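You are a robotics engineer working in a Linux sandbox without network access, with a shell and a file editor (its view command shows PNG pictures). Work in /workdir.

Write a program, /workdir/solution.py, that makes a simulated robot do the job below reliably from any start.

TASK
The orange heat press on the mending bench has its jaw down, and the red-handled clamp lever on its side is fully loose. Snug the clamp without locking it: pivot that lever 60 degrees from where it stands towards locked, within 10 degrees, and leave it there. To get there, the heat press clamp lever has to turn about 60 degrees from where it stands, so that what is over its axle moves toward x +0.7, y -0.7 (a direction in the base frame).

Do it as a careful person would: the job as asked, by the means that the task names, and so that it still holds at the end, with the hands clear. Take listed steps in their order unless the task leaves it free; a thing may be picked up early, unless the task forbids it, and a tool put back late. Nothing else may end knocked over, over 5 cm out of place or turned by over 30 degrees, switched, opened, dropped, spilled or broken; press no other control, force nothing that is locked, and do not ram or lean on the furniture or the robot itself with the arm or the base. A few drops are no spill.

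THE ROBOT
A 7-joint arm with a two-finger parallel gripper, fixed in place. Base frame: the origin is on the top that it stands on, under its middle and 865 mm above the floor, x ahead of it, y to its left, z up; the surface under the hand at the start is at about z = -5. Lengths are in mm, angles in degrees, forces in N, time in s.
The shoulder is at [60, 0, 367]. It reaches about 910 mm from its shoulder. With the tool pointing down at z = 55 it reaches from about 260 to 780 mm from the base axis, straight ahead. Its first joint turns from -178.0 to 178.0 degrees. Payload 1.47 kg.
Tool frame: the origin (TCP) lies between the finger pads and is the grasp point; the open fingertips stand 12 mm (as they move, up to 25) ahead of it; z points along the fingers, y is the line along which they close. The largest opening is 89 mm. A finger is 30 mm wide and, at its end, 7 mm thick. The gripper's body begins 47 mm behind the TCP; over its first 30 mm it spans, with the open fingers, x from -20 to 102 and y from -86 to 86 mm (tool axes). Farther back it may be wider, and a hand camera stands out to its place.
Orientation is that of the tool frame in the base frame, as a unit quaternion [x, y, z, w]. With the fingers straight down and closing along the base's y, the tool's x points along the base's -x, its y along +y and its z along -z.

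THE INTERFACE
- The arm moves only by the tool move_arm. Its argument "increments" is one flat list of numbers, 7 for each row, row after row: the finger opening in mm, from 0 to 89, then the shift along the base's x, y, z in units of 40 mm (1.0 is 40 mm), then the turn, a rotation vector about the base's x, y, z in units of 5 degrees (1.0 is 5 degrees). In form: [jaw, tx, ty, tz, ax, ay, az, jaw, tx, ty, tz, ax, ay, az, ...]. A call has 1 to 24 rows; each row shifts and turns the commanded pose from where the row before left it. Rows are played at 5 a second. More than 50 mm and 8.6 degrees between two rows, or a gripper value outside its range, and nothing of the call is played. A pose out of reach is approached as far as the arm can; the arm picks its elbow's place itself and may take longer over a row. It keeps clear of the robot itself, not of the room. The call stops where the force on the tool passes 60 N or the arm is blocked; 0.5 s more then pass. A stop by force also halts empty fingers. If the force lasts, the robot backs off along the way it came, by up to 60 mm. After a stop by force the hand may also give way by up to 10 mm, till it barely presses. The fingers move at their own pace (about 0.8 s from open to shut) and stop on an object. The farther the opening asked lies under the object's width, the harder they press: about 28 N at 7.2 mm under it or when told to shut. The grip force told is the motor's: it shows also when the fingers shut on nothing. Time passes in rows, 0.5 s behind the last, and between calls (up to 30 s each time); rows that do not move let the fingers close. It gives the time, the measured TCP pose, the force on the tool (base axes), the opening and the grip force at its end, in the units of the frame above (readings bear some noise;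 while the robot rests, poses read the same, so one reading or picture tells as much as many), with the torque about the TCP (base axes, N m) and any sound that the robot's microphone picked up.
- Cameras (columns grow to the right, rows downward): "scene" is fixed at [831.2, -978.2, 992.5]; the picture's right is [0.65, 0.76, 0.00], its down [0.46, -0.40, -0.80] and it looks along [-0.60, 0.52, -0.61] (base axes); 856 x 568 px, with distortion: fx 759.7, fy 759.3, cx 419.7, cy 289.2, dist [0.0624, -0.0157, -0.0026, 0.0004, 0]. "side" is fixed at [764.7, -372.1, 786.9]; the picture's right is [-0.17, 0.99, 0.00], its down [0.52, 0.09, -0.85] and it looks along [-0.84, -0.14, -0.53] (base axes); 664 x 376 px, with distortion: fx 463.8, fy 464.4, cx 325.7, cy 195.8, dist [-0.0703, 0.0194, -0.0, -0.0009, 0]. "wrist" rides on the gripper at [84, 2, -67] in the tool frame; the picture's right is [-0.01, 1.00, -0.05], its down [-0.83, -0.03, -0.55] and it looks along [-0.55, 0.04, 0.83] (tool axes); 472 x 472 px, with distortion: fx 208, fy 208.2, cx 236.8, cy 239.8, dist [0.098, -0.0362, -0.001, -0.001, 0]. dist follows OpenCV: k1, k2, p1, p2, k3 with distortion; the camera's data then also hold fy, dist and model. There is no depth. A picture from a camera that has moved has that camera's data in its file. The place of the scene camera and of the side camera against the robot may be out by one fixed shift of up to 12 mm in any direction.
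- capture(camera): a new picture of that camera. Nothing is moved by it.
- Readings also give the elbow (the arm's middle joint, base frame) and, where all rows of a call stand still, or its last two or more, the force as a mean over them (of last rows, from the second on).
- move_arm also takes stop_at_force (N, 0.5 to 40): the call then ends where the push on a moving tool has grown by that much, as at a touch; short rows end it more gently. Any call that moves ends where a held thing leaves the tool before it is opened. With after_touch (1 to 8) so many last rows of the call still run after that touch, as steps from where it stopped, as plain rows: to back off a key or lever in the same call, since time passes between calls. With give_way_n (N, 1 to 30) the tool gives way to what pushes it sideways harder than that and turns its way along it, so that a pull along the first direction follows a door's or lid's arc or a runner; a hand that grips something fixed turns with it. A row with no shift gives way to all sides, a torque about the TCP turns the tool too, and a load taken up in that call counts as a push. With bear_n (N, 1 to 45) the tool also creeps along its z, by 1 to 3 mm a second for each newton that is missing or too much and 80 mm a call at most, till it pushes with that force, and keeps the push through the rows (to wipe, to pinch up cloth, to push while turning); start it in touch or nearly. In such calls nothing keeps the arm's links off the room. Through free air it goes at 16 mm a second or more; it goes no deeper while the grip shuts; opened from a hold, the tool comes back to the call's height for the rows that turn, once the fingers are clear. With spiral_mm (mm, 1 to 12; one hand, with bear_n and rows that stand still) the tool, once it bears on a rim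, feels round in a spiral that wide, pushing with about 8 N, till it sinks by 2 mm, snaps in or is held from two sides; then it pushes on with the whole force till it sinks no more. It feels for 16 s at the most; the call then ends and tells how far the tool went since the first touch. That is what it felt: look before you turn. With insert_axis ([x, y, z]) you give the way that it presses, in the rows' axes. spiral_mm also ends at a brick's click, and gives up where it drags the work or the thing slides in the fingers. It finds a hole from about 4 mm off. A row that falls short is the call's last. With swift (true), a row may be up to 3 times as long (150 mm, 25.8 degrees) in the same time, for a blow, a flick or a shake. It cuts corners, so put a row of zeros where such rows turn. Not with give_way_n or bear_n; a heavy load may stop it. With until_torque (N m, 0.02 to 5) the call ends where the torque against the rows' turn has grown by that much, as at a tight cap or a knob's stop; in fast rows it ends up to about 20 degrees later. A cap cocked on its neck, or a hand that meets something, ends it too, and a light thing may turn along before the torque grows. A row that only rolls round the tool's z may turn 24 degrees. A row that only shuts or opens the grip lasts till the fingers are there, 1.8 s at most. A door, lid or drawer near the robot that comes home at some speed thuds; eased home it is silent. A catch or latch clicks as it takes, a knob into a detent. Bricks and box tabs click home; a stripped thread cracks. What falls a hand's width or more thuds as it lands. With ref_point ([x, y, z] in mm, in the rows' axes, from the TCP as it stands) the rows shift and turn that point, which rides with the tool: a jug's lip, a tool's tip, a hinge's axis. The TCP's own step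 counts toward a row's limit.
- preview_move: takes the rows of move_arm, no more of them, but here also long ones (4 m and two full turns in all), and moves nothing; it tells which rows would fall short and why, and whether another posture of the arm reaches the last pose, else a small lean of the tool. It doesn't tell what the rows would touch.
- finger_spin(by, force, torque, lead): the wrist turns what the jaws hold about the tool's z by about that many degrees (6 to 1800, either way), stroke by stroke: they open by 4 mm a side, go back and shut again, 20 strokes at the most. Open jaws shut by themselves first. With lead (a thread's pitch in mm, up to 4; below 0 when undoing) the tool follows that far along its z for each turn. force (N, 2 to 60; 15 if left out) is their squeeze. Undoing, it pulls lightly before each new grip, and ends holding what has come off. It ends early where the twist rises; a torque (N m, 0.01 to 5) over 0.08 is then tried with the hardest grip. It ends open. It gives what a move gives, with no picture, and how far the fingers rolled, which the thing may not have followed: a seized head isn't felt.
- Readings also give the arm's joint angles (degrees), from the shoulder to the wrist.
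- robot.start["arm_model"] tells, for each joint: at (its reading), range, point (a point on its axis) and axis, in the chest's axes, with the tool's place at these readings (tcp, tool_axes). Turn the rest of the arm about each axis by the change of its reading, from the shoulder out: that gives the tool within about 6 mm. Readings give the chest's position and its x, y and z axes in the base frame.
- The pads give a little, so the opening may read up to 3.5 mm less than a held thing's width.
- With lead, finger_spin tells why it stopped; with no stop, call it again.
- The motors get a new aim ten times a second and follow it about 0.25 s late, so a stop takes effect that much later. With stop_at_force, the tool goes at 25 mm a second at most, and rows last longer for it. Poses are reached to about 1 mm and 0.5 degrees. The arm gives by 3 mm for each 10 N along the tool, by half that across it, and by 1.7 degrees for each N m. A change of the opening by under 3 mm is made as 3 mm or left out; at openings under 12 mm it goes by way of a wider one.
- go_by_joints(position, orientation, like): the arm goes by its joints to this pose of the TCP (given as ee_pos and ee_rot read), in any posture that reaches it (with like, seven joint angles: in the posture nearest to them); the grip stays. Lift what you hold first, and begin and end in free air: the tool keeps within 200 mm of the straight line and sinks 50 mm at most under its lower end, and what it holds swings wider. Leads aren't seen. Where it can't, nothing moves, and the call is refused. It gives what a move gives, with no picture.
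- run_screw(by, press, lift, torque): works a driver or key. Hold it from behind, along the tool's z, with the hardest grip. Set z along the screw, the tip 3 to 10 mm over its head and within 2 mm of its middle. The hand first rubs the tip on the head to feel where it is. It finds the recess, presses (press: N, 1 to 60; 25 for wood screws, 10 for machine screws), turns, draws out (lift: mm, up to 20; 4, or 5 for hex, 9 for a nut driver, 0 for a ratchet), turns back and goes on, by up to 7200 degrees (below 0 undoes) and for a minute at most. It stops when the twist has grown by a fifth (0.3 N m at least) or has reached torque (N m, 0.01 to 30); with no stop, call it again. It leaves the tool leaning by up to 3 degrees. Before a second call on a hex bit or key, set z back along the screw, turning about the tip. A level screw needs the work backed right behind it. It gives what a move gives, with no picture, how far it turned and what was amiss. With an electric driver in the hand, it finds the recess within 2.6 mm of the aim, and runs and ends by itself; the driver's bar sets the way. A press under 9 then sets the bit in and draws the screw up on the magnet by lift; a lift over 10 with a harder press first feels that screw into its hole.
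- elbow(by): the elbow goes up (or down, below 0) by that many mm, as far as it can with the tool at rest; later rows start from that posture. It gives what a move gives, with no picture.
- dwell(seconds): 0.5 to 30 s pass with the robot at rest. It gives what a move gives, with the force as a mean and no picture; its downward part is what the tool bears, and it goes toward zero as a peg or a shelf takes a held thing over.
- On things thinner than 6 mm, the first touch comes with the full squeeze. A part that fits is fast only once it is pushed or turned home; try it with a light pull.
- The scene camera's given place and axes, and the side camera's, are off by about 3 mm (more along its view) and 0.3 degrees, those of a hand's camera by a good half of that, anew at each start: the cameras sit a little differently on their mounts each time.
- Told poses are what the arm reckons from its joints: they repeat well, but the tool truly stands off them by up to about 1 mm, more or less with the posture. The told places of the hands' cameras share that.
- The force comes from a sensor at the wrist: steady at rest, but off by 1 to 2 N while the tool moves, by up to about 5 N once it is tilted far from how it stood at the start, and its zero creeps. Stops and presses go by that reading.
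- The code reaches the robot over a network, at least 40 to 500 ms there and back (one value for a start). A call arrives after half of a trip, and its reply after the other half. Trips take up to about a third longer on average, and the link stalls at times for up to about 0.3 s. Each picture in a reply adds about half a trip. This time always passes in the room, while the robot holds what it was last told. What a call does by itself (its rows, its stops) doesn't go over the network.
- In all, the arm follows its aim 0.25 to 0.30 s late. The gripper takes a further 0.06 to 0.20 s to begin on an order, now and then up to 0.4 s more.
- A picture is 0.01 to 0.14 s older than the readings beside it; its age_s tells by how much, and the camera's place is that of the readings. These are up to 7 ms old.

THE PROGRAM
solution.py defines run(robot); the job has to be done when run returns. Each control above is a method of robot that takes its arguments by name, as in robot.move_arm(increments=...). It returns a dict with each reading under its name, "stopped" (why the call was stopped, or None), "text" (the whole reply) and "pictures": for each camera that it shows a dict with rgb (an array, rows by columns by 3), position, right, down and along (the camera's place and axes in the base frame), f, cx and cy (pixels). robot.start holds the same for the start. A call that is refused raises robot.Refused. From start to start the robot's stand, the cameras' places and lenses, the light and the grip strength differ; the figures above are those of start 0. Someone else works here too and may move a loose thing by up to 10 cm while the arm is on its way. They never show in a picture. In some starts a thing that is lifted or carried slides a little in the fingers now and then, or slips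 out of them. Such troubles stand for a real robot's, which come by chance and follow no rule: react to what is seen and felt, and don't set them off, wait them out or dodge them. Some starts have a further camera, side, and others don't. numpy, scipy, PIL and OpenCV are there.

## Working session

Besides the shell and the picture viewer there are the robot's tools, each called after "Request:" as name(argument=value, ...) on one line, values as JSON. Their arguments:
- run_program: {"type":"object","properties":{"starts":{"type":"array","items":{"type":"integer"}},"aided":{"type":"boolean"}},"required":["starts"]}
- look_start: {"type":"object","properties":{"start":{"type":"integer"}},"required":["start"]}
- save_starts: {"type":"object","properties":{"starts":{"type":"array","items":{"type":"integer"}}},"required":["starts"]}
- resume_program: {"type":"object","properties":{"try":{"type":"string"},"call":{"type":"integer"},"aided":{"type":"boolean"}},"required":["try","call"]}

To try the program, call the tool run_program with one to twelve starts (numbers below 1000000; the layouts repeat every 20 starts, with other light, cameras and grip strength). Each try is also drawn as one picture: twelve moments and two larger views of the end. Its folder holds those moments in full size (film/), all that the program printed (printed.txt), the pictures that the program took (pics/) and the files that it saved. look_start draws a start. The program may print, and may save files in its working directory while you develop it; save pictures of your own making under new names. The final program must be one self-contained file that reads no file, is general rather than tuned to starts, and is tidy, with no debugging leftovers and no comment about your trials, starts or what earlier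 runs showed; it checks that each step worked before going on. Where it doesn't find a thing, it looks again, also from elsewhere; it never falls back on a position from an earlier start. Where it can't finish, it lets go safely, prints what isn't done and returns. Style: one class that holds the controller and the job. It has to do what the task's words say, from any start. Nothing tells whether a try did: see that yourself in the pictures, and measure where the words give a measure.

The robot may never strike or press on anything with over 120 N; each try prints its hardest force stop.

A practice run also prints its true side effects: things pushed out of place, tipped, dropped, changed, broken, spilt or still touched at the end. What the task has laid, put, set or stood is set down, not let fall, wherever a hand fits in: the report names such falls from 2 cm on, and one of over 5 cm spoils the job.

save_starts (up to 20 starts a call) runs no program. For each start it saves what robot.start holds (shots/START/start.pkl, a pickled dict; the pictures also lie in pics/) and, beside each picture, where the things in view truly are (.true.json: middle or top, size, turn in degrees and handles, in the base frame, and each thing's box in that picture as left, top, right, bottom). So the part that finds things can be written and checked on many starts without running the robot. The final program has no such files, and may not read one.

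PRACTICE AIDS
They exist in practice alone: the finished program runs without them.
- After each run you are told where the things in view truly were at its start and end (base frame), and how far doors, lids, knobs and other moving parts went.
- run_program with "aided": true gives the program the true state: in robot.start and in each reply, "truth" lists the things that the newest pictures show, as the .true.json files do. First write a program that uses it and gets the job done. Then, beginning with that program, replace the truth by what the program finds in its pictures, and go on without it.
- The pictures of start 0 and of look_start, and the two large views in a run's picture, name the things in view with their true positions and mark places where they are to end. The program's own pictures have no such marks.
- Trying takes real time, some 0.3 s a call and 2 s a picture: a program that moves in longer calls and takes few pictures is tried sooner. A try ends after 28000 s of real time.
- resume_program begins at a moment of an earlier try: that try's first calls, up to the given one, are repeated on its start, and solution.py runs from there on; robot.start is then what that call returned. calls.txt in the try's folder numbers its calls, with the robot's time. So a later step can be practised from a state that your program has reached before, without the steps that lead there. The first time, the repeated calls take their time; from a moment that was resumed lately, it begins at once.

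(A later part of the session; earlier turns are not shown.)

Request:
run_program(starts=[43,45])

```text
start 43: the program ran to its end; ended at 87 s after 47 calls; force stops 0; side effects: none; picture: runs/010_start43/film.png
truly, at the start (base frame, mm): heat press clamp lever middle [579.0, -4.0, 212.0], turned to 100.0 degrees (shut 0.0, open 100.0); iron-on patch middle [453.0, 151.0, 0.0], turned 150.0 degrees; iron-on patch middle [511.0, 156.0, 0.0], turned -180.0 degrees
truly, at the end (base frame, mm): heat press clamp lever middle [646.0, 52.0, 188.0], turned to 39.8 degrees (shut 0.0, open 100.0); green button drawer middle [693.0, -130.0, 366.0], slid to 0.0 (shut 0.0, open 110.0); purple button drawer middle [693.0, -130.0, 451.0], slid to 0.0 (shut 0.0, open 110.0); blue button drawer middle [811.0, -30.0, 366.0], slid to 0.0 (shut 0.0, open 110.0); pink button drawer middle [811.0, -30.0, 451.0], slid to 0.0 (shut 0.0, open 110.0); brass button drawer middle [693.0, -130.0, 536.0], slid to 0.0 (shut 0.0, open 110.0); coat button middle [726.0, -148.0, 351.0], turned -111.0 degrees; coat button drawer middle [811.0, -30.0, 536.0], slid to 0.0 (shut 0.0, open 110.0); presser foot lever middle [490.0, -143.0, 162.0], slid to 0.2 (shut 0.0, open 15.0); heat press lid middle [731.0, 70.0, 91.0], turned to -0.4 degrees (shut 0.0, open 62.0); heat press dial middle [584.0, 128.0, 30.0], turned to 0.0 degrees (shut 0.0, open 200.0); tiny button drawer middle [693.0, -130.0, 621.0], slid to 0.0 (shut 0.0, open 110.0); odd button drawer middle [811.0, -30.0, 621.0], slid to 0.0 (shut 0.0, open 110.0); thread tension dial middle [366.0, -175.0, 234.0], turned to 90.0 degrees (shut 0.0, open 180.0); red button drawer middle [930.0, 70.0,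 366.0], slid to 0.0 (shut 0.0, open 110.0); yellow button drawer middle [930.0, 70.0, 451.0], slid to 0.0 (shut 0.0, open 110.0)
truly, parts that move: heat press clamp lever turns from 0 (shut) to 100 (open) degrees: 100 at the start, 32.9 to 100 on the way, 39.8 at the end; thread tension dial turns from 0 (shut) to 180 (open) degrees: 90 at the start, 90 to 90 on the way, 90 at the end; purple button drawer slides from 0 (shut) to 110 (open) mm: 0 at the start, 0 to 0 on the way, 0 at the end; green button drawer slides from 0 (shut) to 110 (open) mm: 0 at the start, 0 to 0 on the way, 0 at the end; brass button drawer slides from 0 (shut) to 110 (open) mm: 0 at the start, 0 to 0 on the way, 0 at the end; presser foot lever slides from 0 (shut) to 15 (open) mm: 0.2 at the start, 0.2 to 0.2 on the way, 0.2 at the end; tiny button drawer slides from 0 (shut) to 110 (open) mm: 0 at the start, 0 to 0 on the way, 0 at the end; needle bar slides from 0 (shut) to 14 (open) mm: -0 at the start, -0 to -0 on the way, -0 at the end
arc 1 -19.9 47.1
arc 2 46.6 40.1
Done: the clamp lever has turned 59.9 of 60 degrees.

start 45: the program ran to its end; ended at 84 s after 50 calls; force stops 0; side effects: none; picture: runs/010_start45/film.png
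truly, at the start (base frame, mm): heat press clamp lever middle [95.0, -575.0, 212.0], turned to 100.0 degrees (shut 0.0, open 100.0); thread spool middle [-248.0, -364.0, 294.0], turned 48.0 degrees; thread tension dial middle [-105.0, -388.0, 234.0], turned to 90.0 degrees (shut 0.0, open 180.0); bobbin winder middle [-275.0, -274.0, 276.0], slid to 0.0 (shut 0.0, open 14.0); thread spool middle [-288.0, -565.0, 464.0], turned 147.0 degrees; thread spool middle [-317.0, -538.0, 464.0], turned 142.0 degrees; thread spool middle [-259.0, -591.0, 464.0], turned 136.0 degrees; thread spool middle [-359.0, -502.0, 464.0], turned 135.0 degrees; thread spool middle [-233.0, -618.0, 464.0], turned 136.0 degrees; thread spool middle [-283.0, -566.0, 554.0], turned 129.0 degrees; thread spool middle [-318.0, -538.0, 554.0], turned 136.0 degrees; thread spool middle [-247.0, -605.0, 554.0], turned 139.0 degrees; thread spool middle [-206.0, -643.0, 464.0], turned 139.0 degrees; thread spool middle [-357.0, -501.0, 554.0], turned 126.0 degrees; thread spool middle [-399.0, -466.0, 464.0], turned 133.0 degrees; thread spool middle [-211.0, -639.0, 554.0], turned 135.0 degrees
truly, at the end (base frame, mm): heat press clamp lever middle [160.0, -633.0, 189.0], turned to 40.2 degrees (shut 0.0, open 100.0); green button drawer middle [-13.0, -705.0, 366.0], slid to 0.0 (shut 0.0, open 110.0); purple button drawer middle [-13.0, -705.0, 451.0], slid to 0.0 (shut 0.0, open 110.0); blue button drawer middle [103.0, -808.0, 366.0], slid to 0.0 (shut 0.0, open 110.0); coat button middle [-45.0, -685.0, 436.0], turned -180.0 degrees; pink button drawer middle [103.0, -808.0, 451.0], slid to 0.0 (shut 0.0, open 110.0); brass button drawer middle [-13.0, -705.0, 536.0], slid to 0.0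 (shut 0.0, open 110.0); coat button drawer middle [103.0, -808.0, 536.0], slid to 0.0 (shut 0.0, open 110.0); coat button middle [74.0, -823.0, 521.0], turned 128.0 degrees; presser foot lever middle [-55.0, -507.0, 162.0], slid to 0.2 (shut 0.0, open 15.0); heat press lid middle [190.0, -714.0, 91.0], turned to -0.3 degrees (shut 0.0, open 62.0); heat press dial middle [226.0, -560.0, 30.0], turned to 0.0 degrees (shut 0.0, open 200.0); tiny button drawer middle [-13.0, -705.0, 621.0], slid to 0.0 (shut 0.0, open 110.0); odd button drawer middle [103.0, -808.0, 621.0], slid to 0.0 (shut 0.0, open 110.0); thread tension dial middle [-105.0, -388.0, 234.0], turned to 90.0 degrees (shut 0.0, open 180.0); red button drawer middle [219.0, -911.0, 366.0], slid to 0.0 (shut 0.0, open 110.0)
truly, parts that move: heat press clamp lever turns from 0 (shut) to 100 (open) degrees: 100 at the start, 33.5 to 100 on the way, 40.2 at the end; thread tension dial turns from 0 (shut) to 180 (open) degrees: 90 at the start, 90 to 90 on the way, 90 at the end; bobbin winder slides from 0 (shut) to 14 (open) mm: 0 at the start, 0 to 0 on the way, 0 at the end; presser foot lever slides from 0 (shut) to 15 (open) mm: 0.2 at the start, 0.2 to 0.2 on the way, 0.2 at the end; purple button drawer slides from 0 (shut) to 110 (open) mm: 0 at the start, 0 to 0 on the way, 0 at the end; green button drawer slides from 0 (shut) to 110 (open) mm: 0 at the start, 0 to 0 on the way, 0 at the end; brass button drawer slides from 0 (shut) to 110 (open) mm: 0 at the start, 0 to 0 on the way, 0 at the end; needle bar slides from 0 (shut) to 14 (open) mm: -0 at the start, -0 to -0 on the way, -0 at the end
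arc 1 -19.7 47.3
arc 2 46.4 40.3
Done: the clamp lever has turned 59.4 of 60 degrees.
```

```bash
cd /workdir && cp clean.py solution.py && python -m pyflakes solution.py 2>&1 | head; python -c "import ast;ast.parse(open('solution.py').read())"; grep -n -i "truth\|open(\|start [0-9]\|trial\|debug" solution.py; wc -l solution.py
```

```text
python3.13: No module named pyflakes
494 solution.py
```

Request:
run_program(starts=[1002,2107,3210,4311,5412,6513,7614,8715,9816,10917,11019,12120])

```text
start 1002: the program ran to its end; ended at 49 s after 33 calls; force stops 0; side effects: none; picture: runs/011_start1002/film.png
truly, at the start (base frame, mm): heat press clamp lever middle [588.0, 138.0, 206.0], turned to 100.0 degrees (shut 0.0, open 100.0); purple button drawer middle [724.0, 38.0, 446.0], slid to 0.0 (shut 0.0, open 110.0); brass button drawer middle [724.0, 38.0, 531.0], slid to 0.0 (shut 0.0, open 110.0); thread tension dial middle [412.0, -71.0, 228.0], turned to 90.0 degrees (shut 0.0, open 180.0); green button drawer middle [724.0, 38.0, 361.0], slid to 0.0 (shut 0.0, open 110.0); tiny button drawer middle [724.0, 38.0, 616.0], slid to 0.0 (shut 0.0, open 110.0); presser foot lever middle [528.0, -15.0, 157.0], slid to 0.2 (shut 0.0, open 15.0); pink button drawer middle [820.0, 159.0, 446.0], slid to 0.0 (shut 0.0, open 110.0); coat button drawer middle [820.0, 159.0, 531.0], slid to 0.0 (shut 0.0, open 110.0); blue button drawer middle [820.0, 159.0, 361.0], slid to 0.0 (shut 0.0, open 110.0); odd button drawer middle [820.0, 159.0, 616.0], slid to 0.0 (shut 0.0, open 110.0); coat button middle [752.0, -14.0, 345.0], turned -179.0 degrees
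truly, at the end (base frame, mm): heat press clamp lever middle [641.0, 205.0, 185.0], turned to 41.7 degrees (shut 0.0, open 100.0); green button drawer middle [724.0, 38.0, 361.0], slid to 0.0 (shut 0.0, open 110.0); purple button drawer middle [724.0, 38.0, 446.0], slid to 0.0 (shut 0.0, open 110.0); blue button drawer middle [820.0, 159.0, 361.0], slid to 0.0 (shut 0.0, open 110.0); pink button drawer middle [820.0, 159.0, 446.0], slid to 0.0 (shut 0.0, open 110.0); brass button drawer middle [724.0, 38.0, 531.0], slid to 0.0 (shut 0.0, open 110.0); coat button drawer middle [820.0, 159.0, 531.0], slid to 0.0 (shut 0.0, open 110.0); coat button middle [752.0, -14.0, 345.0], turned -179.0 degrees; presser foot lever middle [528.0, -15.0, 157.0], slid to 0.2 (shut 0.0, open 15.0); heat press lid middle [721.0, 241.0, 86.0], turned to -0.2 degrees (shut 0.0, open 62.0); heat press dial middle [566.0, 269.0, 24.0], turned to 0.0 degrees (shut 0.0, open 200.0); tiny button drawer middle [724.0, 38.0, 616.0], slid to 0.0 (shut 0.0, open 110.0); odd button drawer middle [820.0, 159.0, 616.0], slid to 0.0 (shut 0.0, open 110.0); thread tension dial middle [412.0, -71.0, 228.0], turned to 90.0 degrees (shut 0.0, open 180.0); red button drawer middle [916.0, 281.0, 361.0], slid to 0.0 (shut 0.0, open 110.0); yellow button drawer middle [916.0, 281.0, 446.0], slid to 0.0 (shut 0.0, open 110.0)
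truly, parts that move: heat press clamp lever turns from 0 (shut) to 100 (open) degrees: 100 at the start, 41.7 to 100 on the way, 41.7 at the end; purple button drawer slides from 0 (shut) to 110 (open) mm: 0 at the start, 0 to 0 on the way, 0 at the end; brass button drawer slides from 0 (shut) to 110 (open) mm: 0 at the start, 0 to 0 on the way, 0 at the end; thread tension dial turns from 0 (shut) to 180 (open) degrees: 90 at the start, 90 to 90 on the way, 90 at the end; green button drawer slides from 0 (shut) to 110 (open) mm: 0 at the start, 0 to 0 on the way, 0 at the end; tiny button drawer slides from 0 (shut) to 110 (open) mm: 0 at the start, 0 to 0 on the way, 0 at the end; presser foot lever slides from 0 (shut) to 15 (open) mm: 0.2 at the start, 0.2 to 0.2 on the way, 0.2 at the end; pink button drawer slides from 0 (shut) to 110 (open) mm: 0 at the start, 0 to 0 on the way, 0 at the end
Done: the clamp lever has turned 58.4 of 60 degrees.

start 2107: the program ran to its end; ended at 50 s after 33 calls; force stops 0; side effects: none; picture: runs/011_start2107/film.png
truly, at the start (base frame, mm): heat press clamp lever middle [410.0, 393.0, 205.0], turned to 100.0 degrees (shut 0.0, open 100.0); purple button drawer middle [579.0, 380.0, 445.0], slid to 0.0 (shut 0.0, open 110.0); brass button drawer middle [579.0, 380.0, 530.0], slid to 0.0 (shut 0.0, open 110.0); pink button drawer middle [596.0, 534.0, 445.0], slid to 0.0 (shut 0.0, open 110.0); coat button drawer middle [596.0, 534.0, 530.0], slid to 0.0 (shut 0.0, open 110.0); green button drawer middle [579.0, 380.0, 360.0], slid to 0.0 (shut 0.0, open 110.0); blue button drawer middle [596.0, 534.0, 360.0], slid to 0.0 (shut 0.0, open 110.0); tiny button drawer middle [579.0, 380.0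, 615.0], slid to 0.0 (shut 0.0, open 110.0); odd button drawer middle [596.0, 534.0, 615.0], slid to 0.0 (shut 0.0, open 110.0); coat button middle [591.0, 386.0, 344.0], turned -113.0 degrees
truly, at the end (base frame, mm): heat press clamp lever middle [420.0, 478.0, 183.0], turned to 41.2 degrees (shut 0.0, open 100.0); green button drawer middle [579.0, 380.0, 360.0], slid to 0.0 (shut 0.0, open 110.0); purple button drawer middle [579.0, 380.0, 445.0], slid to 0.0 (shut 0.0, open 110.0); coat button middle [591.0, 386.0, 344.0], turned -113.0 degrees; blue button drawer middle [596.0, 534.0, 360.0], slid to 0.0 (shut 0.0, open 110.0); pink button drawer middle [596.0, 534.0, 445.0], slid to 0.0 (shut 0.0, open 110.0); brass button drawer middle [579.0, 380.0, 530.0], slid to 0.0 (shut 0.0, open 110.0); coat button drawer middle [596.0, 534.0, 530.0], slid to 0.0 (shut 0.0, open 110.0); presser foot lever middle [441.0, 231.0, 155.0], slid to 0.2 (shut 0.0, open 15.0); heat press lid middle [469.0, 551.0, 85.0], turned to -0.3 degrees (shut 0.0, open 62.0); heat press dial middle [322.0, 492.0, 23.0], turned to 0.0 degrees (shut 0.0, open 200.0); tiny button drawer middle [579.0, 380.0, 615.0], slid to 0.0 (shut 0.0, open 110.0); thread tension dial middle [373.0, 122.0, 227.0], turned to 90.0 degrees (shut 0.0, open 180.0); odd button drawer middle [596.0, 534.0, 615.0], slid to 0.0 (shut 0.0, open 110.0); red button drawer middle [613.0, 688.0, 360.0], slid to 0.0 (shut 0.0, open 110.0); iron-on patch middle [245.0, 468.0, -7.0], turned -149.0 degrees
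truly, parts that move: heat press clamp lever turns from 0 (shut) to 100 (open) degrees: 100 at the start, 41.2 to 100 on the way, 41.2 at the end; purple button drawer slides from 0 (shut) to 110 (open) mm: 0 at the start, 0 to 0 on the way, 0 at the end; brass button drawer slides from 0 (shut) to 110 (open) mm: 0 at the start, 0 to 0 on the way, 0 at the end; pink button drawer slides from 0 (shut) to 110 (open) mm: 0 at the start, 0 to 0 on the way, 0 at the end; coat button drawer slides from 0 (shut) to 110 (open) mm: 0 at the start, 0 to 0 on the way, 0 at the end; green button drawer slides from 0 (shut) to 110 (open) mm: 0 at the start, 0 to 0 on the way, 0 at the end; blue button drawer slides from 0 (shut) to 110 (open) mm: 0 at the start, 0 to 0 on the way, 0 at the end; tiny button drawer slides from 0 (shut) to 110 (open) mm: 0 at the start, 0 to 0 on the way, 0 at the end
Done: the clamp lever has turned 58.7 of 60 degrees.

start 3210: the program ran to its end; ended at 64 s after 35 calls; force stops 0; side effects: none; picture: runs/011_start3210/film.png
truly, at the start (base frame, mm): heat press clamp lever middle [559.0, -16.0, 204.0], turned to 100.0 degrees (shut 0.0, open 100.0)
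truly, at the end (base frame, mm): heat press clamp lever middle [626.0, 37.0, 183.0], turned to 41.2 degrees (shut 0.0, open 100.0); green button drawer middle [668.0, -145.0, 359.0], slid to 0.0 (shut 0.0, open 110.0); purple button drawer middle [668.0, -145.0, 444.0], slid to 0.0 (shut 0.0, open 110.0); blue button drawer middle [790.0, -49.0, 359.0], slid to 0.0 (shut 0.0, open 110.0); pink button drawer middle [790.0, -49.0, 444.0], slid to 0.0 (shut 0.0, open 110.0); brass button drawer middle [668.0, -145.0, 529.0], slid to 0.0 (shut 0.0, open 110.0); coat button middle [707.0, -159.0, 343.0], turned -89.0 degrees; coat button drawer middle [790.0, -49.0, 529.0], slid to 0.0 (shut 0.0, open 110.0); presser foot lever middle [465.0, -151.0, 154.0], slid to 0.2 (shut 0.0, open 15.0); heat press lid middle [712.0, 53.0, 84.0], turned to -0.3 degrees (shut 0.0, open 62.0); heat press dial middle [567.0, 116.0, 22.0], turned to 0.0 degrees (shut 0.0, open 200.0); tiny button drawer middle [668.0, -145.0, 614.0], slid to 0.0 (shut 0.0, open 110.0); odd button drawer middle [790.0, -49.0, 614.0], slid to 0.0 (shut 0.0, open 110.0); red button drawer middle [911.0, 47.0, 359.0], slid to 0.0 (shut 0.0, open 110.0); yellow button drawer middle [911.0, 47.0, 444.0], slid to 0.0 (shut 0.0, open 110.0); needle bar middle [423.0, -161.0, 120.0], slid to -0.0 (shut 0.0, open 14.0)
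truly, parts that move: heat press clamp lever turns from 0 (shut) to 100 (open) degrees: 100 at the start, 41.2 to 100 on the way, 41.2 at the end; thread tension dial turns from 0 (shut) to 180 (open) degrees: 90 at the start, 90 to 90 on the way, 90 at the end; purple button drawer slides from 0 (shut) to 110 (open) mm: 0 at the start, 0 to 0 on the way, 0 at the end; brass button drawer slides from 0 (shut) to 110 (open) mm: 0 at the start, 0 to 0 on the way, 0 at the end; green button drawer slides from 0 (shut) to 110 (open) mm: 0 at the start, 0 to 0 on the way, 0 at the end; tiny button drawer slides from 0 (shut) to 110 (open) mm: 0 at the start, 0 to 0 on the way, 0 at the end; presser foot lever slides from 0 (shut) to 15 (open) mm: 0.2 at the start, 0.2 to 0.2 on the way, 0.2 at the end; pink button drawer slides from 0 (shut) to 110 (open) mm: 0 at the start, 0 to 0 on the way, 0 at the end
Done: the clamp lever has turned 58.7 of 60 degrees.

start 4311: the program ran to its end; ended at 49 s after 36 calls; force stops 0; side effects: none; picture: runs/011_start4311/film.png
truly, at the start (base frame, mm): heat press clamp lever middle [559.0, 55.0, 213.0], turned to 100.0 degrees (shut 0.0, open 100.0); thread tension dial middle [352.0, -124.0, 235.0], turned to 90.0 degrees (shut 0.0, open 180.0); brass button drawer middle [677.0, -65.0, 538.0], slid to 0.0 (shut 0.0, open 110.0); purple button drawer middle [677.0, -65.0, 453.0], slid to 0.0 (shut 0.0, open 110.0); presser foot lever middle [475.0, -87.0, 163.0], slid to 0.2 (shut 0.0, open 15.0)
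truly, at the end (base frame, mm): heat press clamp lever middle [622.0, 114.0, 190.0], turned to 40.4 degrees (shut 0.0, open 100.0); green button drawer middle [677.0, -65.0, 368.0], slid to 0.0 (shut 0.0, open 110.0); purple button drawer middle [677.0, -65.0, 453.0], slid to 0.0 (shut 0.0, open 110.0); blue button drawer middle [791.0, 40.0, 368.0], slid to 0.0 (shut 0.0, open 110.0); pink button drawer middle [791.0, 40.0, 453.0], slid to 0.0 (shut 0.0, open 110.0); brass button drawer middle [677.0, -65.0, 538.0], slid to 0.0 (shut 0.0, open 110.0); coat button drawer middle [791.0, 40.0, 538.0], slid to 0.0 (shut 0.0, open 110.0); presser foot lever middle [475.0, -87.0, 163.0], slid to 0.2 (shut 0.0, open 15.0); heat press lid middle [707.0, 135.0, 93.0], turned to -0.2 degrees (shut 0.0, open 62.0); heat press dial middle [558.0, 187.0, 31.0], turned to 0.0 degrees (shut 0.0, open 200.0); tiny button drawer middle [677.0, -65.0, 623.0], slid to 0.0 (shut 0.0, open 110.0); thread tension dial middle [352.0, -124.0, 235.0], turned to 90.0 degrees (shut 0.0, open 180.0); odd button drawer middle [791.0, 40.0, 623.0], slid to 0.0 (shut 0.0, open 110.0); red button drawer middle [906.0, 144.0, 368.0], slid to 0.0 (shut 0.0, open 110.0); needle bar middle [434.0, -100.0, 128.0], slid to -0.0 (shut 0.0, open 14.0); yellow button drawer middle [906.0, 144.0, 453.0], slid to 0.0 (shut 0.0, open 110.0)
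truly, parts that move: heat press clamp lever turns from 0 (shut) to 100 (open) degrees: 100 at the start, 40.4 to 100 on the way, 40.4 at the end; thread tension dial turns from 0 (shut) to 180 (open) degrees: 90 at the start, 90 to 90 on the way, 90 at the end; brass button drawer slides from 0 (shut) to 110 (open) mm: 0 at the start, 0 to 0 on the way, 0 at the end; purple button drawer slides from 0 (shut) to 110 (open) mm: 0 at the start, 0 to 0 on the way, 0 at the end; presser foot lever slides from 0 (shut) to 15 (open) mm: 0.2 at the start, 0.2 to 0.2 on the way, 0.2 at the end; green button drawer slides from 0 (shut) to 110 (open) mm: 0 at the start, 0 to 0 on the way, 0 at the end; tiny button drawer slides from 0 (shut) to 110 (open) mm: 0 at the start, 0 to 0 on the way, 0 at the end; needle bar slides from 0 (shut) to 14 (open) mm: -0 at the start, -0 to -0 on the way, -0 at the end
Done: the clamp lever has turned 59.3 of 60 degrees.

start 5412: the program ran to its end; ended at 60 s after 36 calls; force stops 0; side effects: none; picture: runs/011_start5412/film.png
truly, at the start (base frame, mm): heat press clamp lever middle [546.0, 35.0, 209.0], turned to 100.0 degrees (shut 0.0, open 100.0); thread spool middle [318.0, -297.0, 291.0], turned 136.0 degrees; thread spool middle [517.0, -346.0, 461.0], turned -126.0 degrees; thread tension dial middle [349.0, -155.0, 231.0], turned to 90.0 degrees (shut 0.0, open 180.0); thread spool middle [489.0, -374.0, 461.0], turned -131.0 degrees; thread spool middle [545.0, -319.0, 461.0], turned -137.0 degrees; thread spool middle [518.0, -342.0, 551.0], turned -144.0 degrees; thread spool middle [488.0, -375.0, 551.0], turned -137.0 degrees; thread spool middle [451.0, -415.0, 461.0], turned -138.0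 degrees; thread spool middle [572.0, -294.0, 461.0], turned -137.0 degrees; thread spool middle [559.0, -307.0, 551.0], turned -134.0 degrees; bobbin winder middle [227.0, -319.0, 274.0], slid to 0.0 (shut 0.0, open 14.0); thread spool middle [449.0, -413.0, 551.0], turned -147.0 degrees; thread spool middle [599.0, -269.0, 461.0], turned -134.0 degrees; thread spool middle [412.0, -453.0, 461.0], turned -140.0 degrees; thread spool middle [594.0, -273.0, 551.0], turned -138.0 degrees
truly, at the end (base frame, mm): heat press clamp lever middle [607.0, 97.0, 187.0], turned to 40.4 degrees (shut 0.0, open 100.0); green button drawer middle [671.0, -79.0, 364.0], slid to 0.0 (shut 0.0, open 110.0); purple button drawer middle [671.0, -79.0, 449.0], slid to 0.0 (shut 0.0, open 110.0); blue button drawer middle [779.0, 32.0, 364.0], slid to 0.0 (shut 0.0, open 110.0); pink button drawer middle [779.0, 32.0, 449.0], slid to 0.0 (shut 0.0, open 110.0); brass button drawer middle [671.0, -79.0, 534.0], slid to 0.0 (shut 0.0, open 110.0); coat button drawer middle [779.0, 32.0, 534.0], slid to 0.0 (shut 0.0, open 110.0); presser foot lever middle [470.0, -111.0, 160.0], slid to 0.2 (shut 0.0, open 15.0); heat press lid middle [690.0, 123.0, 89.0], turned to -0.2 degrees (shut 0.0, open 62.0); heat press dial middle [538.0, 167.0, 27.0], turned to 0.0 degrees (shut 0.0, open 200.0); tiny button drawer middle [671.0, -79.0, 619.0], slid to 0.0 (shut 0.0, open 110.0); odd button drawer middle [779.0, 32.0, 619.0], slid to 0.0 (shut 0.0, open 110.0); thread tension dial middle [349.0, -155.0, 231.0], turned to 90.0 degrees (shut 0.0, open 180.0); red button drawer middle [888.0, 142.0, 364.0], slid to 0.0 (shut 0.0, open 110.0); yellow button drawer middle [888.0, 142.0, 449.0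], slid to 0.0 (shut 0.0, open 110.0); needle bar middle [430.0, -126.0, 125.0], slid to -0.0 (shut 0.0, open 14.0)
truly, parts that move: heat press clamp lever turns from 0 (shut) to 100 (open) degrees: 100 at the start, 40.4 to 100 on the way, 40.4 at the end; thread tension dial turns from 0 (shut) to 180 (open) degrees: 90 at the start, 90 to 90 on the way, 90 at the end; bobbin winder slides from 0 (shut) to 14 (open) mm: 0 at the start, 0 to 0 on the way, 0 at the end; purple button drawer slides from 0 (shut) to 110 (open) mm: 0 at the start, 0 to 0 on the way, 0 at the end; brass button drawer slides from 0 (shut) to 110 (open) mm: 0 at the start, 0 to 0 on the way, 0 at the end; green button drawer slides from 0 (shut) to 110 (open) mm: 0 at the start, 0 to 0 on the way, 0 at the end; tiny button drawer slides from 0 (shut) to 110 (open) mm: 0 at the start, 0 to 0 on the way, 0 at the end; presser foot lever slides from 0 (shut) to 15 (open) mm: 0.2 at the start, 0.2 to 0.2 on the way, 0.2 at the end
Done: the clamp lever has turned 59.2 of 60 degrees.

start 6513: the program ran to its end; ended at 54 s after 35 calls; force stops 0; side effects: none; picture: runs/011_start6513/film.png
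truly, at the start (base frame, mm): heat press clamp lever middle [561.0, 99.0, 210.0], turned to 100.0 degrees (shut 0.0, open 100.0)
truly, at the end (base frame, mm): heat press clamp lever middle [620.0, 161.0, 188.0], turned to 41.3 degrees (shut 0.0, open 100.0); green button drawer middle [688.0, -13.0, 364.0], slid to 0.0 (shut 0.0, open 110.0); purple button drawer middle [688.0, -13.0, 449.0], slid to 0.0 (shut 0.0, open 110.0); blue button drawer middle [795.0, 99.0, 364.0], slid to 0.0 (shut 0.0, open 110.0); pink button drawer middle [795.0, 99.0, 449.0], slid to 0.0 (shut 0.0, open 110.0); brass button drawer middle [688.0, -13.0, 534.0], slid to 0.0 (shut 0.0, open 110.0); coat button drawer middle [795.0, 99.0, 534.0], slid to 0.0 (shut 0.0, open 110.0); presser foot lever middle [488.0, -49.0, 160.0], slid to 0.2 (shut 0.0, open 15.0); heat press lid middle [704.0, 189.0, 90.0], turned to -0.2 degrees (shut 0.0, open 62.0); heat press dial middle [551.0, 230.0, 28.0], turned to 0.0 degrees (shut 0.0, open 200.0); tiny button drawer middle [688.0, -13.0, 619.0], slid to 0.0 (shut 0.0, open 110.0); odd button drawer middle [795.0, 99.0, 619.0], slid to 0.0 (shut 0.0, open 110.0); thread tension dial middle [368.0, -95.0, 232.0], turned to 90.0 degrees (shut 0.0, open 180.0); red button drawer middle [901.0, 211.0, 364.0], slid to 0.0 (shut 0.0, open 110.0); yellow button drawer middle [901.0, 211.0, 449.0], slid to 0.0 (shut 0.0, open 110.0); needle bar middle [448.0, -64.0, 125.0], slid to -0.0 (shut 0.0, open 14.0)
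truly, parts that move: heat press clamp lever turns from 0 (shut) to 100 (open) degrees: 100 at the start, 41.3 to 100 on the way, 41.3 at the end; thread tension dial turns from 0 (shut) to 180 (open) degrees: 90 at the start, 90 to 90 on the way, 90 at the end; purple button drawer slides from 0 (shut) to 110 (open) mm: 0 at the start, 0 to 0 on the way, 0 at the end; brass button drawer slides from 0 (shut) to 110 (open) mm: 0 at the start, 0 to 0 on the way, 0 at the end; green button drawer slides from 0 (shut) to 110 (open) mm: 0 at the start, 0 to 0 on the way, 0 at the end; presser foot lever slides from 0 (shut) to 15 (open) mm: 0.2 at the start, 0.2 to 0.2 on the way, 0.2 at the end; tiny button drawer slides from 0 (shut) to 110 (open) mm: 0 at the start, 0 to 0 on the way, 0 at the end; needle bar slides from 0 (shut) to 14 (open) mm: -0 at the start, -0 to -0 on the way, -0 at the end
Done: the clamp lever has turned 58.8 of 60 degrees.

start 7614: the program ran to its end; ended at 64 s after 39 calls; force stops 0; side effects: none; picture: runs/011_start7614/film.png
truly, at the start (base frame, mm): heat press clamp lever middle [573.0, 62.0, 209.0], turned to 100.0 degrees (shut 0.0, open 100.0); thread spool middle [509.0, -346.0, 461.0], turned -132.0 degrees; thread spool middle [471.0, -386.0, 461.0], turned -139.0 degrees; thread spool middle [538.0, -319.0, 461.0], turned -127.0 degrees; thread spool middle [509.0, -347.0, 551.0], turned -138.0 degrees; thread spool middle [469.0, -384.0, 551.0], turned -148.0 degrees; thread spool middle [431.0, -423.0, 461.0], turned -141.0 degrees; thread spool middle [539.0, -314.0, 551.0], turned -145.0 degrees; thread spool middle [566.0, -292.0, 461.0], turned -138.0 degrees; thread spool middle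 [398.0, -457.0, 461.0], turned -137.0 degrees; thread spool middle [415.0, -443.0, 551.0], turned -131.0 degrees; thread spool middle [340.0, -266.0, 291.0], turned 135.0 degrees; thread spool middle [594.0, -267.0, 461.0], turned -138.0 degrees; thread spool middle [580.0, -280.0, 551.0], turned -135.0 degrees; thread spool middle [386.0, -469.0, 551.0], turned -143.0 degrees; thread spool middle [374.0, -486.0, 461.0], turned -141.0 degrees
truly, at the end (base frame, mm): heat press clamp lever middle [635.0, 123.0, 186.0], turned to 40.6 degrees (shut 0.0, open 100.0); coat button middle [727.0, -14.0, 433.0], turned -148.0 degrees; green button drawer middle [696.0, -54.0, 363.0], slid to 0.0 (shut 0.0, open 110.0); purple button drawer middle [696.0, -54.0, 448.0], slid to 0.0 (shut 0.0, open 110.0); shirt button middle [717.0, -11.0, 518.0], turned -116.0 degrees; blue button drawer middle [807.0, 55.0, 363.0], slid to 0.0 (shut 0.0, open 110.0); pink button drawer middle [807.0, 55.0, 448.0], slid to 0.0 (shut 0.0, open 110.0); brass button drawer middle [696.0, -54.0, 533.0], slid to 0.0 (shut 0.0, open 110.0); coat button drawer middle [807.0, 55.0, 533.0], slid to 0.0 (shut 0.0, open 110.0); shirt button middle [722.0, -14.0, 603.0], turned -95.0 degrees; coat button middle [728.0, -95.0, 433.0], turned -133.0 degrees; coat button middle [856.0, 63.0, 348.0], turned -122.0 degrees; presser foot lever middle [495.0, -83.0, 159.0], slid to 0.2 (shut 0.0, open 15.0); heat press lid middle [718.0, 148.0, 89.0], turned to -0.2 degrees (shut 0.0, open 62.0); coat button middle [710.0, -46.0, 603.0], turned -141.0 degrees; heat press dial middle [567.0, 194.0, 27.0], turned to 0.0 degrees (shut 0.0, open 200.0)
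truly, parts that move: heat press clamp lever turns from 0 (shut) to 100 (open) degrees: 100 at the start, 40.6 to 100 on the way, 40.6 at the end; bobbin winder slides from 0 (shut) to 14 (open) mm: 0 at the start, 0 to 0 on the way, 0 at the end; thread tension dial turns from 0 (shut) to 180 (open) degrees: 90 at the start, 90 to 90 on the way, 90 at the end; purple button drawer slides from 0 (shut) to 110 (open) mm: 0 at the start, 0 to 0 on the way, 0 at the end; brass button drawer slides from 0 (shut) to 110 (open) mm: 0 at the start, 0 to 0 on the way, 0 at the end; green button drawer slides from 0 (shut) to 110 (open) mm: 0 at the start, 0 to 0 on the way, 0 at the end; presser foot lever slides from 0 (shut) to 15 (open) mm: 0.2 at the start, 0.2 to 0.2 on the way, 0.2 at the end; tiny button drawer slides from 0 (shut) to 110 (open) mm: 0 at the start, 0 to 0 on the way, 0 at the end
Done: the clamp lever has turned 59.4 of 60 degrees.

start 8715: the program ran to its end; ended at 56 s after 36 calls; force stops 0; side effects: none; picture: runs/011_start8715/film.png
truly, at the start (base frame, mm): heat press clamp lever middle [551.0, -2.0, 211.0], turned to 100.0 degrees (shut 0.0, open 100.0); coat button middle [672.0, -107.0, 435.0], turned -128.0 degrees; purple button drawer middle [661.0, -131.0, 451.0], slid to 0.0 (shut 0.0, open 110.0); thread tension dial middle [333.0, -168.0, 233.0], turned to 90.0 degrees (shut 0.0, open 180.0); brass button drawer middle [661.0, -131.0, 536.0], slid to 0.0 (shut 0.0, open 110.0); green button drawer middle [661.0, -131.0, 366.0], slid to 0.0 (shut 0.0, open 110.0); tiny button drawer middle [661.0, -131.0, 621.0], slid to 0.0 (shut 0.0, open 110.0); presser foot lever middle [458.0, -138.0, 161.0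], slid to 0.2 (shut 0.0, open 15.0); pink button drawer middle [782.0, -34.0, 451.0], slid to 0.0 (shut 0.0, open 110.0)
truly, at the end (base frame, mm): heat press clamp lever middle [618.0, 51.0, 189.0], turned to 41.0 degrees (shut 0.0, open 100.0); coat button middle [672.0, -107.0, 435.0], turned -128.0 degrees; green button drawer middle [661.0, -131.0, 366.0], slid to 0.0 (shut 0.0, open 110.0); purple button drawer middle [661.0, -131.0, 451.0], slid to 0.0 (shut 0.0, open 110.0); blue button drawer middle [782.0, -34.0, 366.0], slid to 0.0 (shut 0.0, open 110.0); pink button drawer middle [782.0, -34.0, 451.0], slid to 0.0 (shut 0.0, open 110.0); coat button middle [812.0, 8.0, 350.0], turned -131.0 degrees; brass button drawer middle [661.0, -131.0, 536.0], slid to 0.0 (shut 0.0, open 110.0); coat button drawer middle [782.0, -34.0, 536.0], slid to 0.0 (shut 0.0, open 110.0); presser foot lever middle [458.0, -138.0, 161.0], slid to 0.2 (shut 0.0, open 15.0); heat press lid middle [704.0, 68.0, 91.0], turned to -0.2 degrees (shut 0.0, open 62.0); heat press dial middle [559.0, 130.0, 29.0], turned to 0.0 degrees (shut 0.0, open 200.0); tiny button drawer middle [661.0, -131.0, 621.0], slid to 0.0 (shut 0.0, open 110.0); thread tension dial middle [333.0, -168.0, 233.0], turned to 90.0 degrees (shut 0.0, open 180.0); odd button drawer middle [782.0, -34.0, 621.0], slid to 0.0 (shut 0.0, open 110.0); red button drawer middle [903.0, 63.0, 366.0], slid to 0.0 (shut 0.0, open 110.0)
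truly, parts that move: heat press clamp lever turns from 0 (shut) to 100 (open) degrees: 100 at the start, 41 to 100 on the way, 41 at the end; purple button drawer slides from 0 (shut) to 110 (open) mm: 0 at the start, 0 to 0 on the way, 0 at the end; thread tension dial turns from 0 (shut) to 180 (open) degrees: 90 at the start, 90 to 90 on the way, 90 at the end; brass button drawer slides from 0 (shut) to 110 (open) mm: 0 at the start, 0 to 0 on the way, 0 at the end; green button drawer slides from 0 (shut) to 110 (open) mm: 0 at the start, 0 to 0 on the way, 0 at the end; tiny button drawer slides from 0 (shut) to 110 (open) mm: 0 at the start, 0 to 0 on the way, 0 at the end; presser foot lever slides from 0 (shut) to 15 (open) mm: 0.2 at the start, 0.2 to 0.2 on the way, 0.2 at the end; pink button drawer slides from 0 (shut) to 110 (open) mm: 0 at the start, 0 to 0 on the way, 0 at the end
Done: the clamp lever has turned 58.8 of 60 degrees.

start 9816: the program ran to its end; ended at 71 s after 38 calls; force stops 0; side effects: none; picture: runs/011_start9816/film.png
truly, at the start (base frame, mm): heat press clamp lever middle [574.0, 62.0, 208.0], turned to 100.0 degrees (shut 0.0, open 100.0)
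truly, at the end (base frame, mm): heat press clamp lever middle [637.0, 122.0, 184.0], turned to 39.9 degrees (shut 0.0, open 100.0); green button drawer middle [694.0, -57.0, 362.0], slid to 0.0 (shut 0.0, open 110.0); purple button drawer middle [694.0, -57.0, 447.0], slid to 0.0 (shut 0.0, open 110.0); blue button drawer middle [807.0, 49.0, 362.0], slid to 0.0 (shut 0.0, open 110.0); pink button drawer middle [807.0, 49.0, 447.0], slid to 0.0 (shut 0.0, open 110.0); brass button drawer middle [694.0, -57.0, 532.0], slid to 0.0 (shut 0.0, open 110.0); coat button drawer middle [807.0, 49.0, 532.0], slid to 0.0 (shut 0.0, open 110.0); presser foot lever middle [492.0, -81.0, 158.0], slid to 0.2 (shut 0.0, open 15.0); heat press lid middle [721.0, 144.0, 87.0], turned to -0.3 degrees (shut 0.0, open 62.0); heat press dial middle [571.0, 194.0, 26.0], turned to 0.0 degrees (shut 0.0, open 200.0); tiny button drawer middle [694.0, -57.0, 617.0], slid to 0.0 (shut 0.0, open 110.0); odd button drawer middle [807.0, 49.0, 617.0], slid to 0.0 (shut 0.0, open 110.0); thread tension dial middle [369.0, -120.0, 230.0], turned to 90.0 degrees (shut 0.0, open 180.0); red button drawer middle [920.0, 155.0, 362.0], slid to 0.0 (shut 0.0, open 110.0); yellow button drawer middle [920.0, 155.0, 447.0], slid to 0.0 (shut 0.0, open 110.0); needle bar middle [451.0, -94.0, 123.0], slid to -0.0 (shut 0.0, open 14.0)
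truly, parts that move: heat press clamp lever turns from 0 (shut) to 100 (open) degrees: 100 at the start, 39.9 to 100 on the way, 39.9 at the end; thread tension dial turns from 0 (shut) to 180 (open) degrees: 90 at the start, 90 to 90 on the way, 90 at the end; purple button drawer slides from 0 (shut) to 110 (open) mm: 0 at the start, 0 to 0 on the way, 0 at the end; brass button drawer slides from 0 (shut) to 110 (open) mm: 0 at the start, 0 to 0 on the way, 0 at the end; green button drawer slides from 0 (shut) to 110 (open) mm: 0 at the start, 0 to 0 on the way, 0 at the end; presser foot lever slides from 0 (shut) to 15 (open) mm: 0.2 at the start, 0.2 to 0.2 on the way, 0.2 at the end; tiny button drawer slides from 0 (shut) to 110 (open) mm: 0 at the start, 0 to 0 on the way, 0 at the end; needle bar slides from 0 (shut) to 14 (open) mm: -0 at the start, -0 to -0 on the way, -0 at the end
Done: the clamp lever has turned 60.1 of 60 degrees.

start 10917: the program ran to its end; ended at 67 s after 36 calls; force stops 0; side effects: none; picture: runs/011_start10917/film.png
truly, at the start (base frame, mm): heat press clamp lever middle [524.0, 46.0, 211.0], turned to 100.0 degrees (shut 0.0, open 100.0); thread tension dial middle [327.0, -143.0, 233.0], turned to 90.0 degrees (shut 0.0, open 180.0); thread spool middle [295.0, -285.0, 293.0], turned 135.0 degrees; presser foot lever middle [448.0, -100.0, 161.0], slid to 0.2 (shut 0.0, open 15.0); thread spool middle [549.0, -283.0, 463.0], turned -137.0 degrees; thread spool middle [521.0, -308.0, 463.0], turned -137.0 degrees; thread spool middle [575.0, -258.0, 463.0], turned -134.0 degrees; bobbin winder middle [204.0, -307.0, 275.0], slid to 0.0 (shut 0.0, open 14.0); purple button drawer middle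 [648.0, -68.0, 451.0], slid to 0.0 (shut 0.0, open 110.0); thread spool middle [493.0, -335.0, 463.0], turned -127.0 degrees; thread spool middle [606.0, -228.0, 463.0], turned -137.0 degrees; brass button drawer middle [648.0, -68.0, 536.0], slid to 0.0 (shut 0.0, open 110.0); thread spool middle [535.0, -296.0, 553.0], turned -134.0 degrees; thread spool middle [571.0, -262.0, 553.0], turned -138.0 degrees; thread spool middle [494.0, -330.0, 553.0], turned -144.0 degrees; green button drawer middle [648.0, -68.0, 366.0], slid to 0.0 (shut 0.0, open 110.0)
truly, at the end (base frame, mm): heat press clamp lever middle [584.0, 107.0, 189.0], turned to 41.3 degrees (shut 0.0, open 100.0); green button drawer middle [648.0, -68.0, 366.0], slid to 0.0 (shut 0.0, open 110.0); purple button drawer middle [648.0, -68.0, 451.0], slid to 0.0 (shut 0.0, open 110.0); blue button drawer middle [757.0, 42.0, 366.0], slid to 0.0 (shut 0.0, open 110.0); pink button drawer middle [757.0, 42.0, 451.0], slid to 0.0 (shut 0.0, open 110.0); brass button drawer middle [648.0, -68.0, 536.0], slid to 0.0 (shut 0.0, open 110.0); shirt button middle [779.0, 36.0, 350.0], turned -131.0 degrees; coat button middle [652.0, -111.0, 350.0], turned -102.0 degrees; coat button drawer middle [757.0, 42.0, 536.0], slid to 0.0 (shut 0.0, open 110.0); presser foot lever middle [448.0, -100.0, 161.0], slid to 0.2 (shut 0.0, open 15.0); heat press lid middle [668.0, 134.0, 91.0], turned to -0.2 degrees (shut 0.0, open 62.0); heat press dial middle [517.0, 178.0, 29.0], turned to 0.0 degrees (shut 0.0, open 200.0); coat button middle [679.0, -133.0, 435.0], turned -85.0 degrees; tiny button drawer middle [648.0, -68.0, 621.0], slid to 0.0 (shut 0.0, open 110.0); odd button drawer middle [757.0, 42.0, 621.0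], slid to 0.0 (shut 0.0, open 110.0); thread tension dial middle [327.0, -143.0, 233.0], turned to 90.0 degrees (shut 0.0, open 180.0)
truly, parts that move: heat press clamp lever turns from 0 (shut) to 100 (open) degrees: 100 at the start, 41.3 to 100 on the way, 41.3 at the end; thread tension dial turns from 0 (shut) to 180 (open) degrees: 90 at the start, 90 to 90 on the way, 90 at the end; presser foot lever slides from 0 (shut) to 15 (open) mm: 0.2 at the start, 0.2 to 0.2 on the way, 0.2 at the end; bobbin winder slides from 0 (shut) to 14 (open) mm: 0 at the start, 0 to 0 on the way, 0 at the end; purple button drawer slides from 0 (shut) to 110 (open) mm: 0 at the start, 0 to 0 on the way, 0 at the end; brass button drawer slides from 0 (shut) to 110 (open) mm: 0 at the start, 0 to 0 on the way, 0 at the end; green button drawer slides from 0 (shut) to 110 (open) mm: 0 at the start, 0 to 0 on the way, 0 at the end; tiny button drawer slides from 0 (shut) to 110 (open) mm: 0 at the start, 0 to 0 on the way, 0 at the end
Done: the clamp lever has turned 57.9 of 60 degrees.

start 11019: the program ran to its end; ended at 53 s after 36 calls; force stops 0; side effects: none; picture: runs/011_start11019/film.png
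truly, at the start (base frame, mm): heat press clamp lever middle [566.0, 53.0, 213.0], turned to 100.0 degrees (shut 0.0, open 100.0); thread tension dial middle [366.0, -133.0, 235.0], turned to 90.0 degrees (shut 0.0, open 180.0); purple button drawer middle [689.0, -64.0, 452.0], slid to 0.0 (shut 0.0, open 110.0); brass button drawer middle [689.0, -64.0, 537.0], slid to 0.0 (shut 0.0, open 110.0); green button drawer middle [689.0, -64.0, 367.0], slid to 0.0 (shut 0.0, open 110.0); presser foot lever middle [488.0, -91.0, 163.0], slid to 0.2 (shut 0.0, open 15.0); tiny button drawer middle [689.0, -64.0, 622.0], slid to 0.0 (shut 0.0, open 110.0); coat button middle [736.0, -49.0, 437.0], turned -126.0 degrees; coat button middle [701.0, -136.0, 437.0], turned -162.0 degrees; coat button middle [737.0, -52.0, 522.0], turned -143.0 degrees; coat button middle [724.0, -81.0, 352.0], turned -165.0 degrees; thread spool middle [643.0, -223.0, 465.0], turned -138.0 degrees; thread spool middle [612.0, -252.0, 465.0], turned -135.0 degrees; thread spool middle [331.0, -274.0, 295.0], turned 134.0 degrees; thread spool middle [639.0, -225.0, 555.0], turned -125.0 degrees; thread spool middle [585.0, -277.0, 465.0], turned -138.0 degrees
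truly, at the end (base frame, mm): heat press clamp lever middle [628.0, 113.0, 190.0], turned to 40.7 degrees (shut 0.0, open 100.0); green button drawer middle [689.0, -64.0, 367.0], slid to 0.0 (shut 0.0, open 110.0); purple button drawer middle [689.0, -64.0, 452.0], slid to 0.0 (shut 0.0, open 110.0); blue button drawer middle [800.0, 44.0, 367.0], slid to 0.0 (shut 0.0, open 110.0); pink button drawer middle [800.0, 44.0, 452.0], slid to 0.0 (shut 0.0, open 110.0); coat button middle [736.0, -49.0, 437.0], turned -126.0 degrees; brass button drawer middle [689.0, -64.0, 537.0], slid to 0.0 (shut 0.0, open 110.0); coat button middle [724.0, -81.0, 352.0], turned -165.0 degrees; coat button drawer middle [800.0, 44.0, 537.0], slid to 0.0 (shut 0.0, open 110.0); coat button middle [737.0, -52.0, 522.0], turned -143.0 degrees; coat button middle [850.0, 52.0, 352.0], turned -122.0 degrees; presser foot lever middle [488.0, -91.0, 163.0], slid to 0.2 (shut 0.0, open 15.0); heat press lid middle [712.0, 138.0, 93.0], turned to -0.2 degrees (shut 0.0, open 62.0); heat press dial middle [561.0, 185.0, 31.0], turned to 0.0 degrees (shut 0.0, open 200.0); coat button middle [701.0, -136.0, 437.0], turned -162.0 degrees; tiny button drawer middle [689.0, -64.0, 622.0], slid to 0.0 (shut 0.0, open 110.0)
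truly, parts that move: heat press clamp lever turns from 0 (shut) to 100 (open) degrees: 100 at the start, 40.7 to 100 on the way, 40.7 at the end; thread tension dial turns from 0 (shut) to 180 (open) degrees: 90 at the start, 90 to 90 on the way, 90 at the end; purple button drawer slides from 0 (shut) to 110 (open) mm: 0 at the start, 0 to 0 on the way, 0 at the end; brass button drawer slides from 0 (shut) to 110 (open) mm: 0 at the start, 0 to 0 on the way, 0 at the end; green button drawer slides from 0 (shut) to 110 (open) mm: 0 at the start, 0 to 0 on the way, 0 at the end; presser foot lever slides from 0 (shut) to 15 (open) mm: 0.2 at the start, 0.2 to 0.2 on the way, 0.2 at the end; tiny button drawer slides from 0 (shut) to 110 (open) mm: 0 at the start, 0 to 0 on the way, 0 at the end; pink button drawer slides from 0 (shut) to 110 (open) mm: 0 at the start, 0 to 0 on the way, 0 at the end
Done: the clamp lever has turned 59.4 of 60 degrees.

start 12120: the program ran to its end; ended at 68 s after 47 calls; force stops 0; side effects: none; picture: runs/011_start12120/film.png
truly, at the start (base frame, mm): heat press clamp lever middle [102.0, -572.0, 208.0], turned to 100.0 degrees (shut 0.0, open 100.0); thread tension dial middle [-92.0, -380.0, 230.0], turned to 90.0 degrees (shut 0.0, open 180.0); presser foot lever middle [-46.0, -500.0, 158.0], slid to 0.2 (shut 0.0, open 15.0); needle bar middle [-62.0, -460.0, 124.0], slid to -0.0 (shut 0.0, open 14.0); purple button drawer middle [-9.0, -699.0, 448.0], slid to 0.0 (shut 0.0, open 110.0); green button drawer middle [-9.0, -699.0, 363.0], slid to 0.0 (shut 0.0, open 110.0); coat button middle [-15.0, -701.0, 432.0], turned 153.0 degrees; brass button drawer middle [-9.0, -699.0, 533.0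], slid to 0.0 (shut 0.0, open 110.0); coat button middle [-5.0, -723.0, 347.0], turned 110.0 degrees; iron-on patch middle [179.0, -439.0, -4.0], turned 79.0 degrees; iron-on patch middle [241.0, -429.0, -4.0], turned 67.0 degrees; shuttle cover middle [-15.0, -409.0, 36.0], turned to -0.0 degrees (shut 0.0, open 80.0); thread spool middle [-235.0, -352.0, 290.0], turned 47.0 degrees; heat press dial middle [234.0, -561.0, 26.0], turned to 0.0 degrees (shut 0.0, open 200.0); cocktail napkin middle [39.0, -290.0, -4.0], its own corners [[168.0, -294.0, -4.0], [47.0, -165.0, -4.0], [-84.0, -285.0, -4.0], [37.0, -414.0, -4.0]], 100% lying open; tiny button drawer middle [-9.0, -699.0, 618.0], slid to 0.0 (shut 0.0, open 110.0)
truly, at the end (base frame, mm): heat press clamp lever middle [165.0, -631.0, 186.0], turned to 40.6 degrees (shut 0.0, open 100.0); green button drawer middle [-9.0, -699.0, 363.0], slid to 0.0 (shut 0.0, open 110.0); purple button drawer middle [-9.0, -699.0, 448.0], slid to 0.0 (shut 0.0, open 110.0); coat button middle [-15.0, -701.0, 432.0], turned 153.0 degrees; coat button middle [-5.0, -723.0, 347.0], turned 110.0 degrees; blue button drawer middle [104.0, -806.0, 363.0], slid to 0.0 (shut 0.0, open 110.0); pink button drawer middle [104.0, -806.0, 448.0], slid to 0.0 (shut 0.0, open 110.0); coat button middle [149.0, -830.0, 347.0], turned 147.0 degrees; brass button drawer middle [-9.0, -699.0, 533.0], slid to 0.0 (shut 0.0, open 110.0); coat button drawer middle [104.0, -806.0, 533.0], slid to 0.0 (shut 0.0, open 110.0); presser foot lever middle [-46.0, -500.0, 158.0], slid to 0.2 (shut 0.0, open 15.0); heat press lid middle [193.0, -714.0, 88.0], turned to -0.2 degrees (shut 0.0, open 62.0); heat press dial middle [234.0, -561.0, 26.0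], turned to 0.0 degrees (shut 0.0, open 200.0); tiny button drawer middle [-9.0, -699.0, 618.0], slid to 0.0 (shut 0.0, open 110.0); thread tension dial middle [-92.0, -380.0, 230.0], turned to 90.0 degrees (shut 0.0, open 180.0); odd button drawer middle [104.0, -806.0, 618.0], slid to 0.0 (shut 0.0, open 110.0)
truly, parts that move: heat press clamp lever turns from 0 (shut) to 100 (open) degrees: 100 at the start, 40.6 to 100 on the way, 40.6 at the end; thread tension dial turns from 0 (shut) to 180 (open) degrees: 90 at the start, 90 to 90 on the way, 90 at the end; presser foot lever slides from 0 (shut) to 15 (open) mm: 0.2 at the start, 0.2 to 0.2 on the way, 0.2 at the end; needle bar slides from 0 (shut) to 14 (open) mm: -0 at the start, -0 to -0 on the way, -0 at the end; purple button drawer slides from 0 (shut) to 110 (open) mm: 0 at the start, 0 to 0 on the way, 0 at the end; green button drawer slides from 0 (shut) to 110 (open) mm: 0 at the start, 0 to 0 on the way, 0 at the end; brass button drawer slides from 0 (shut) to 110 (open) mm: 0 at the start, 0 to 0 on the way, 0 at the end; shuttle cover turns from 0 (shut) to 80 (open) degrees: -0 at the start, -0 to -0 on the way, -0 at the end
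Done: the clamp lever has turned 59.3 of 60 degrees.
```

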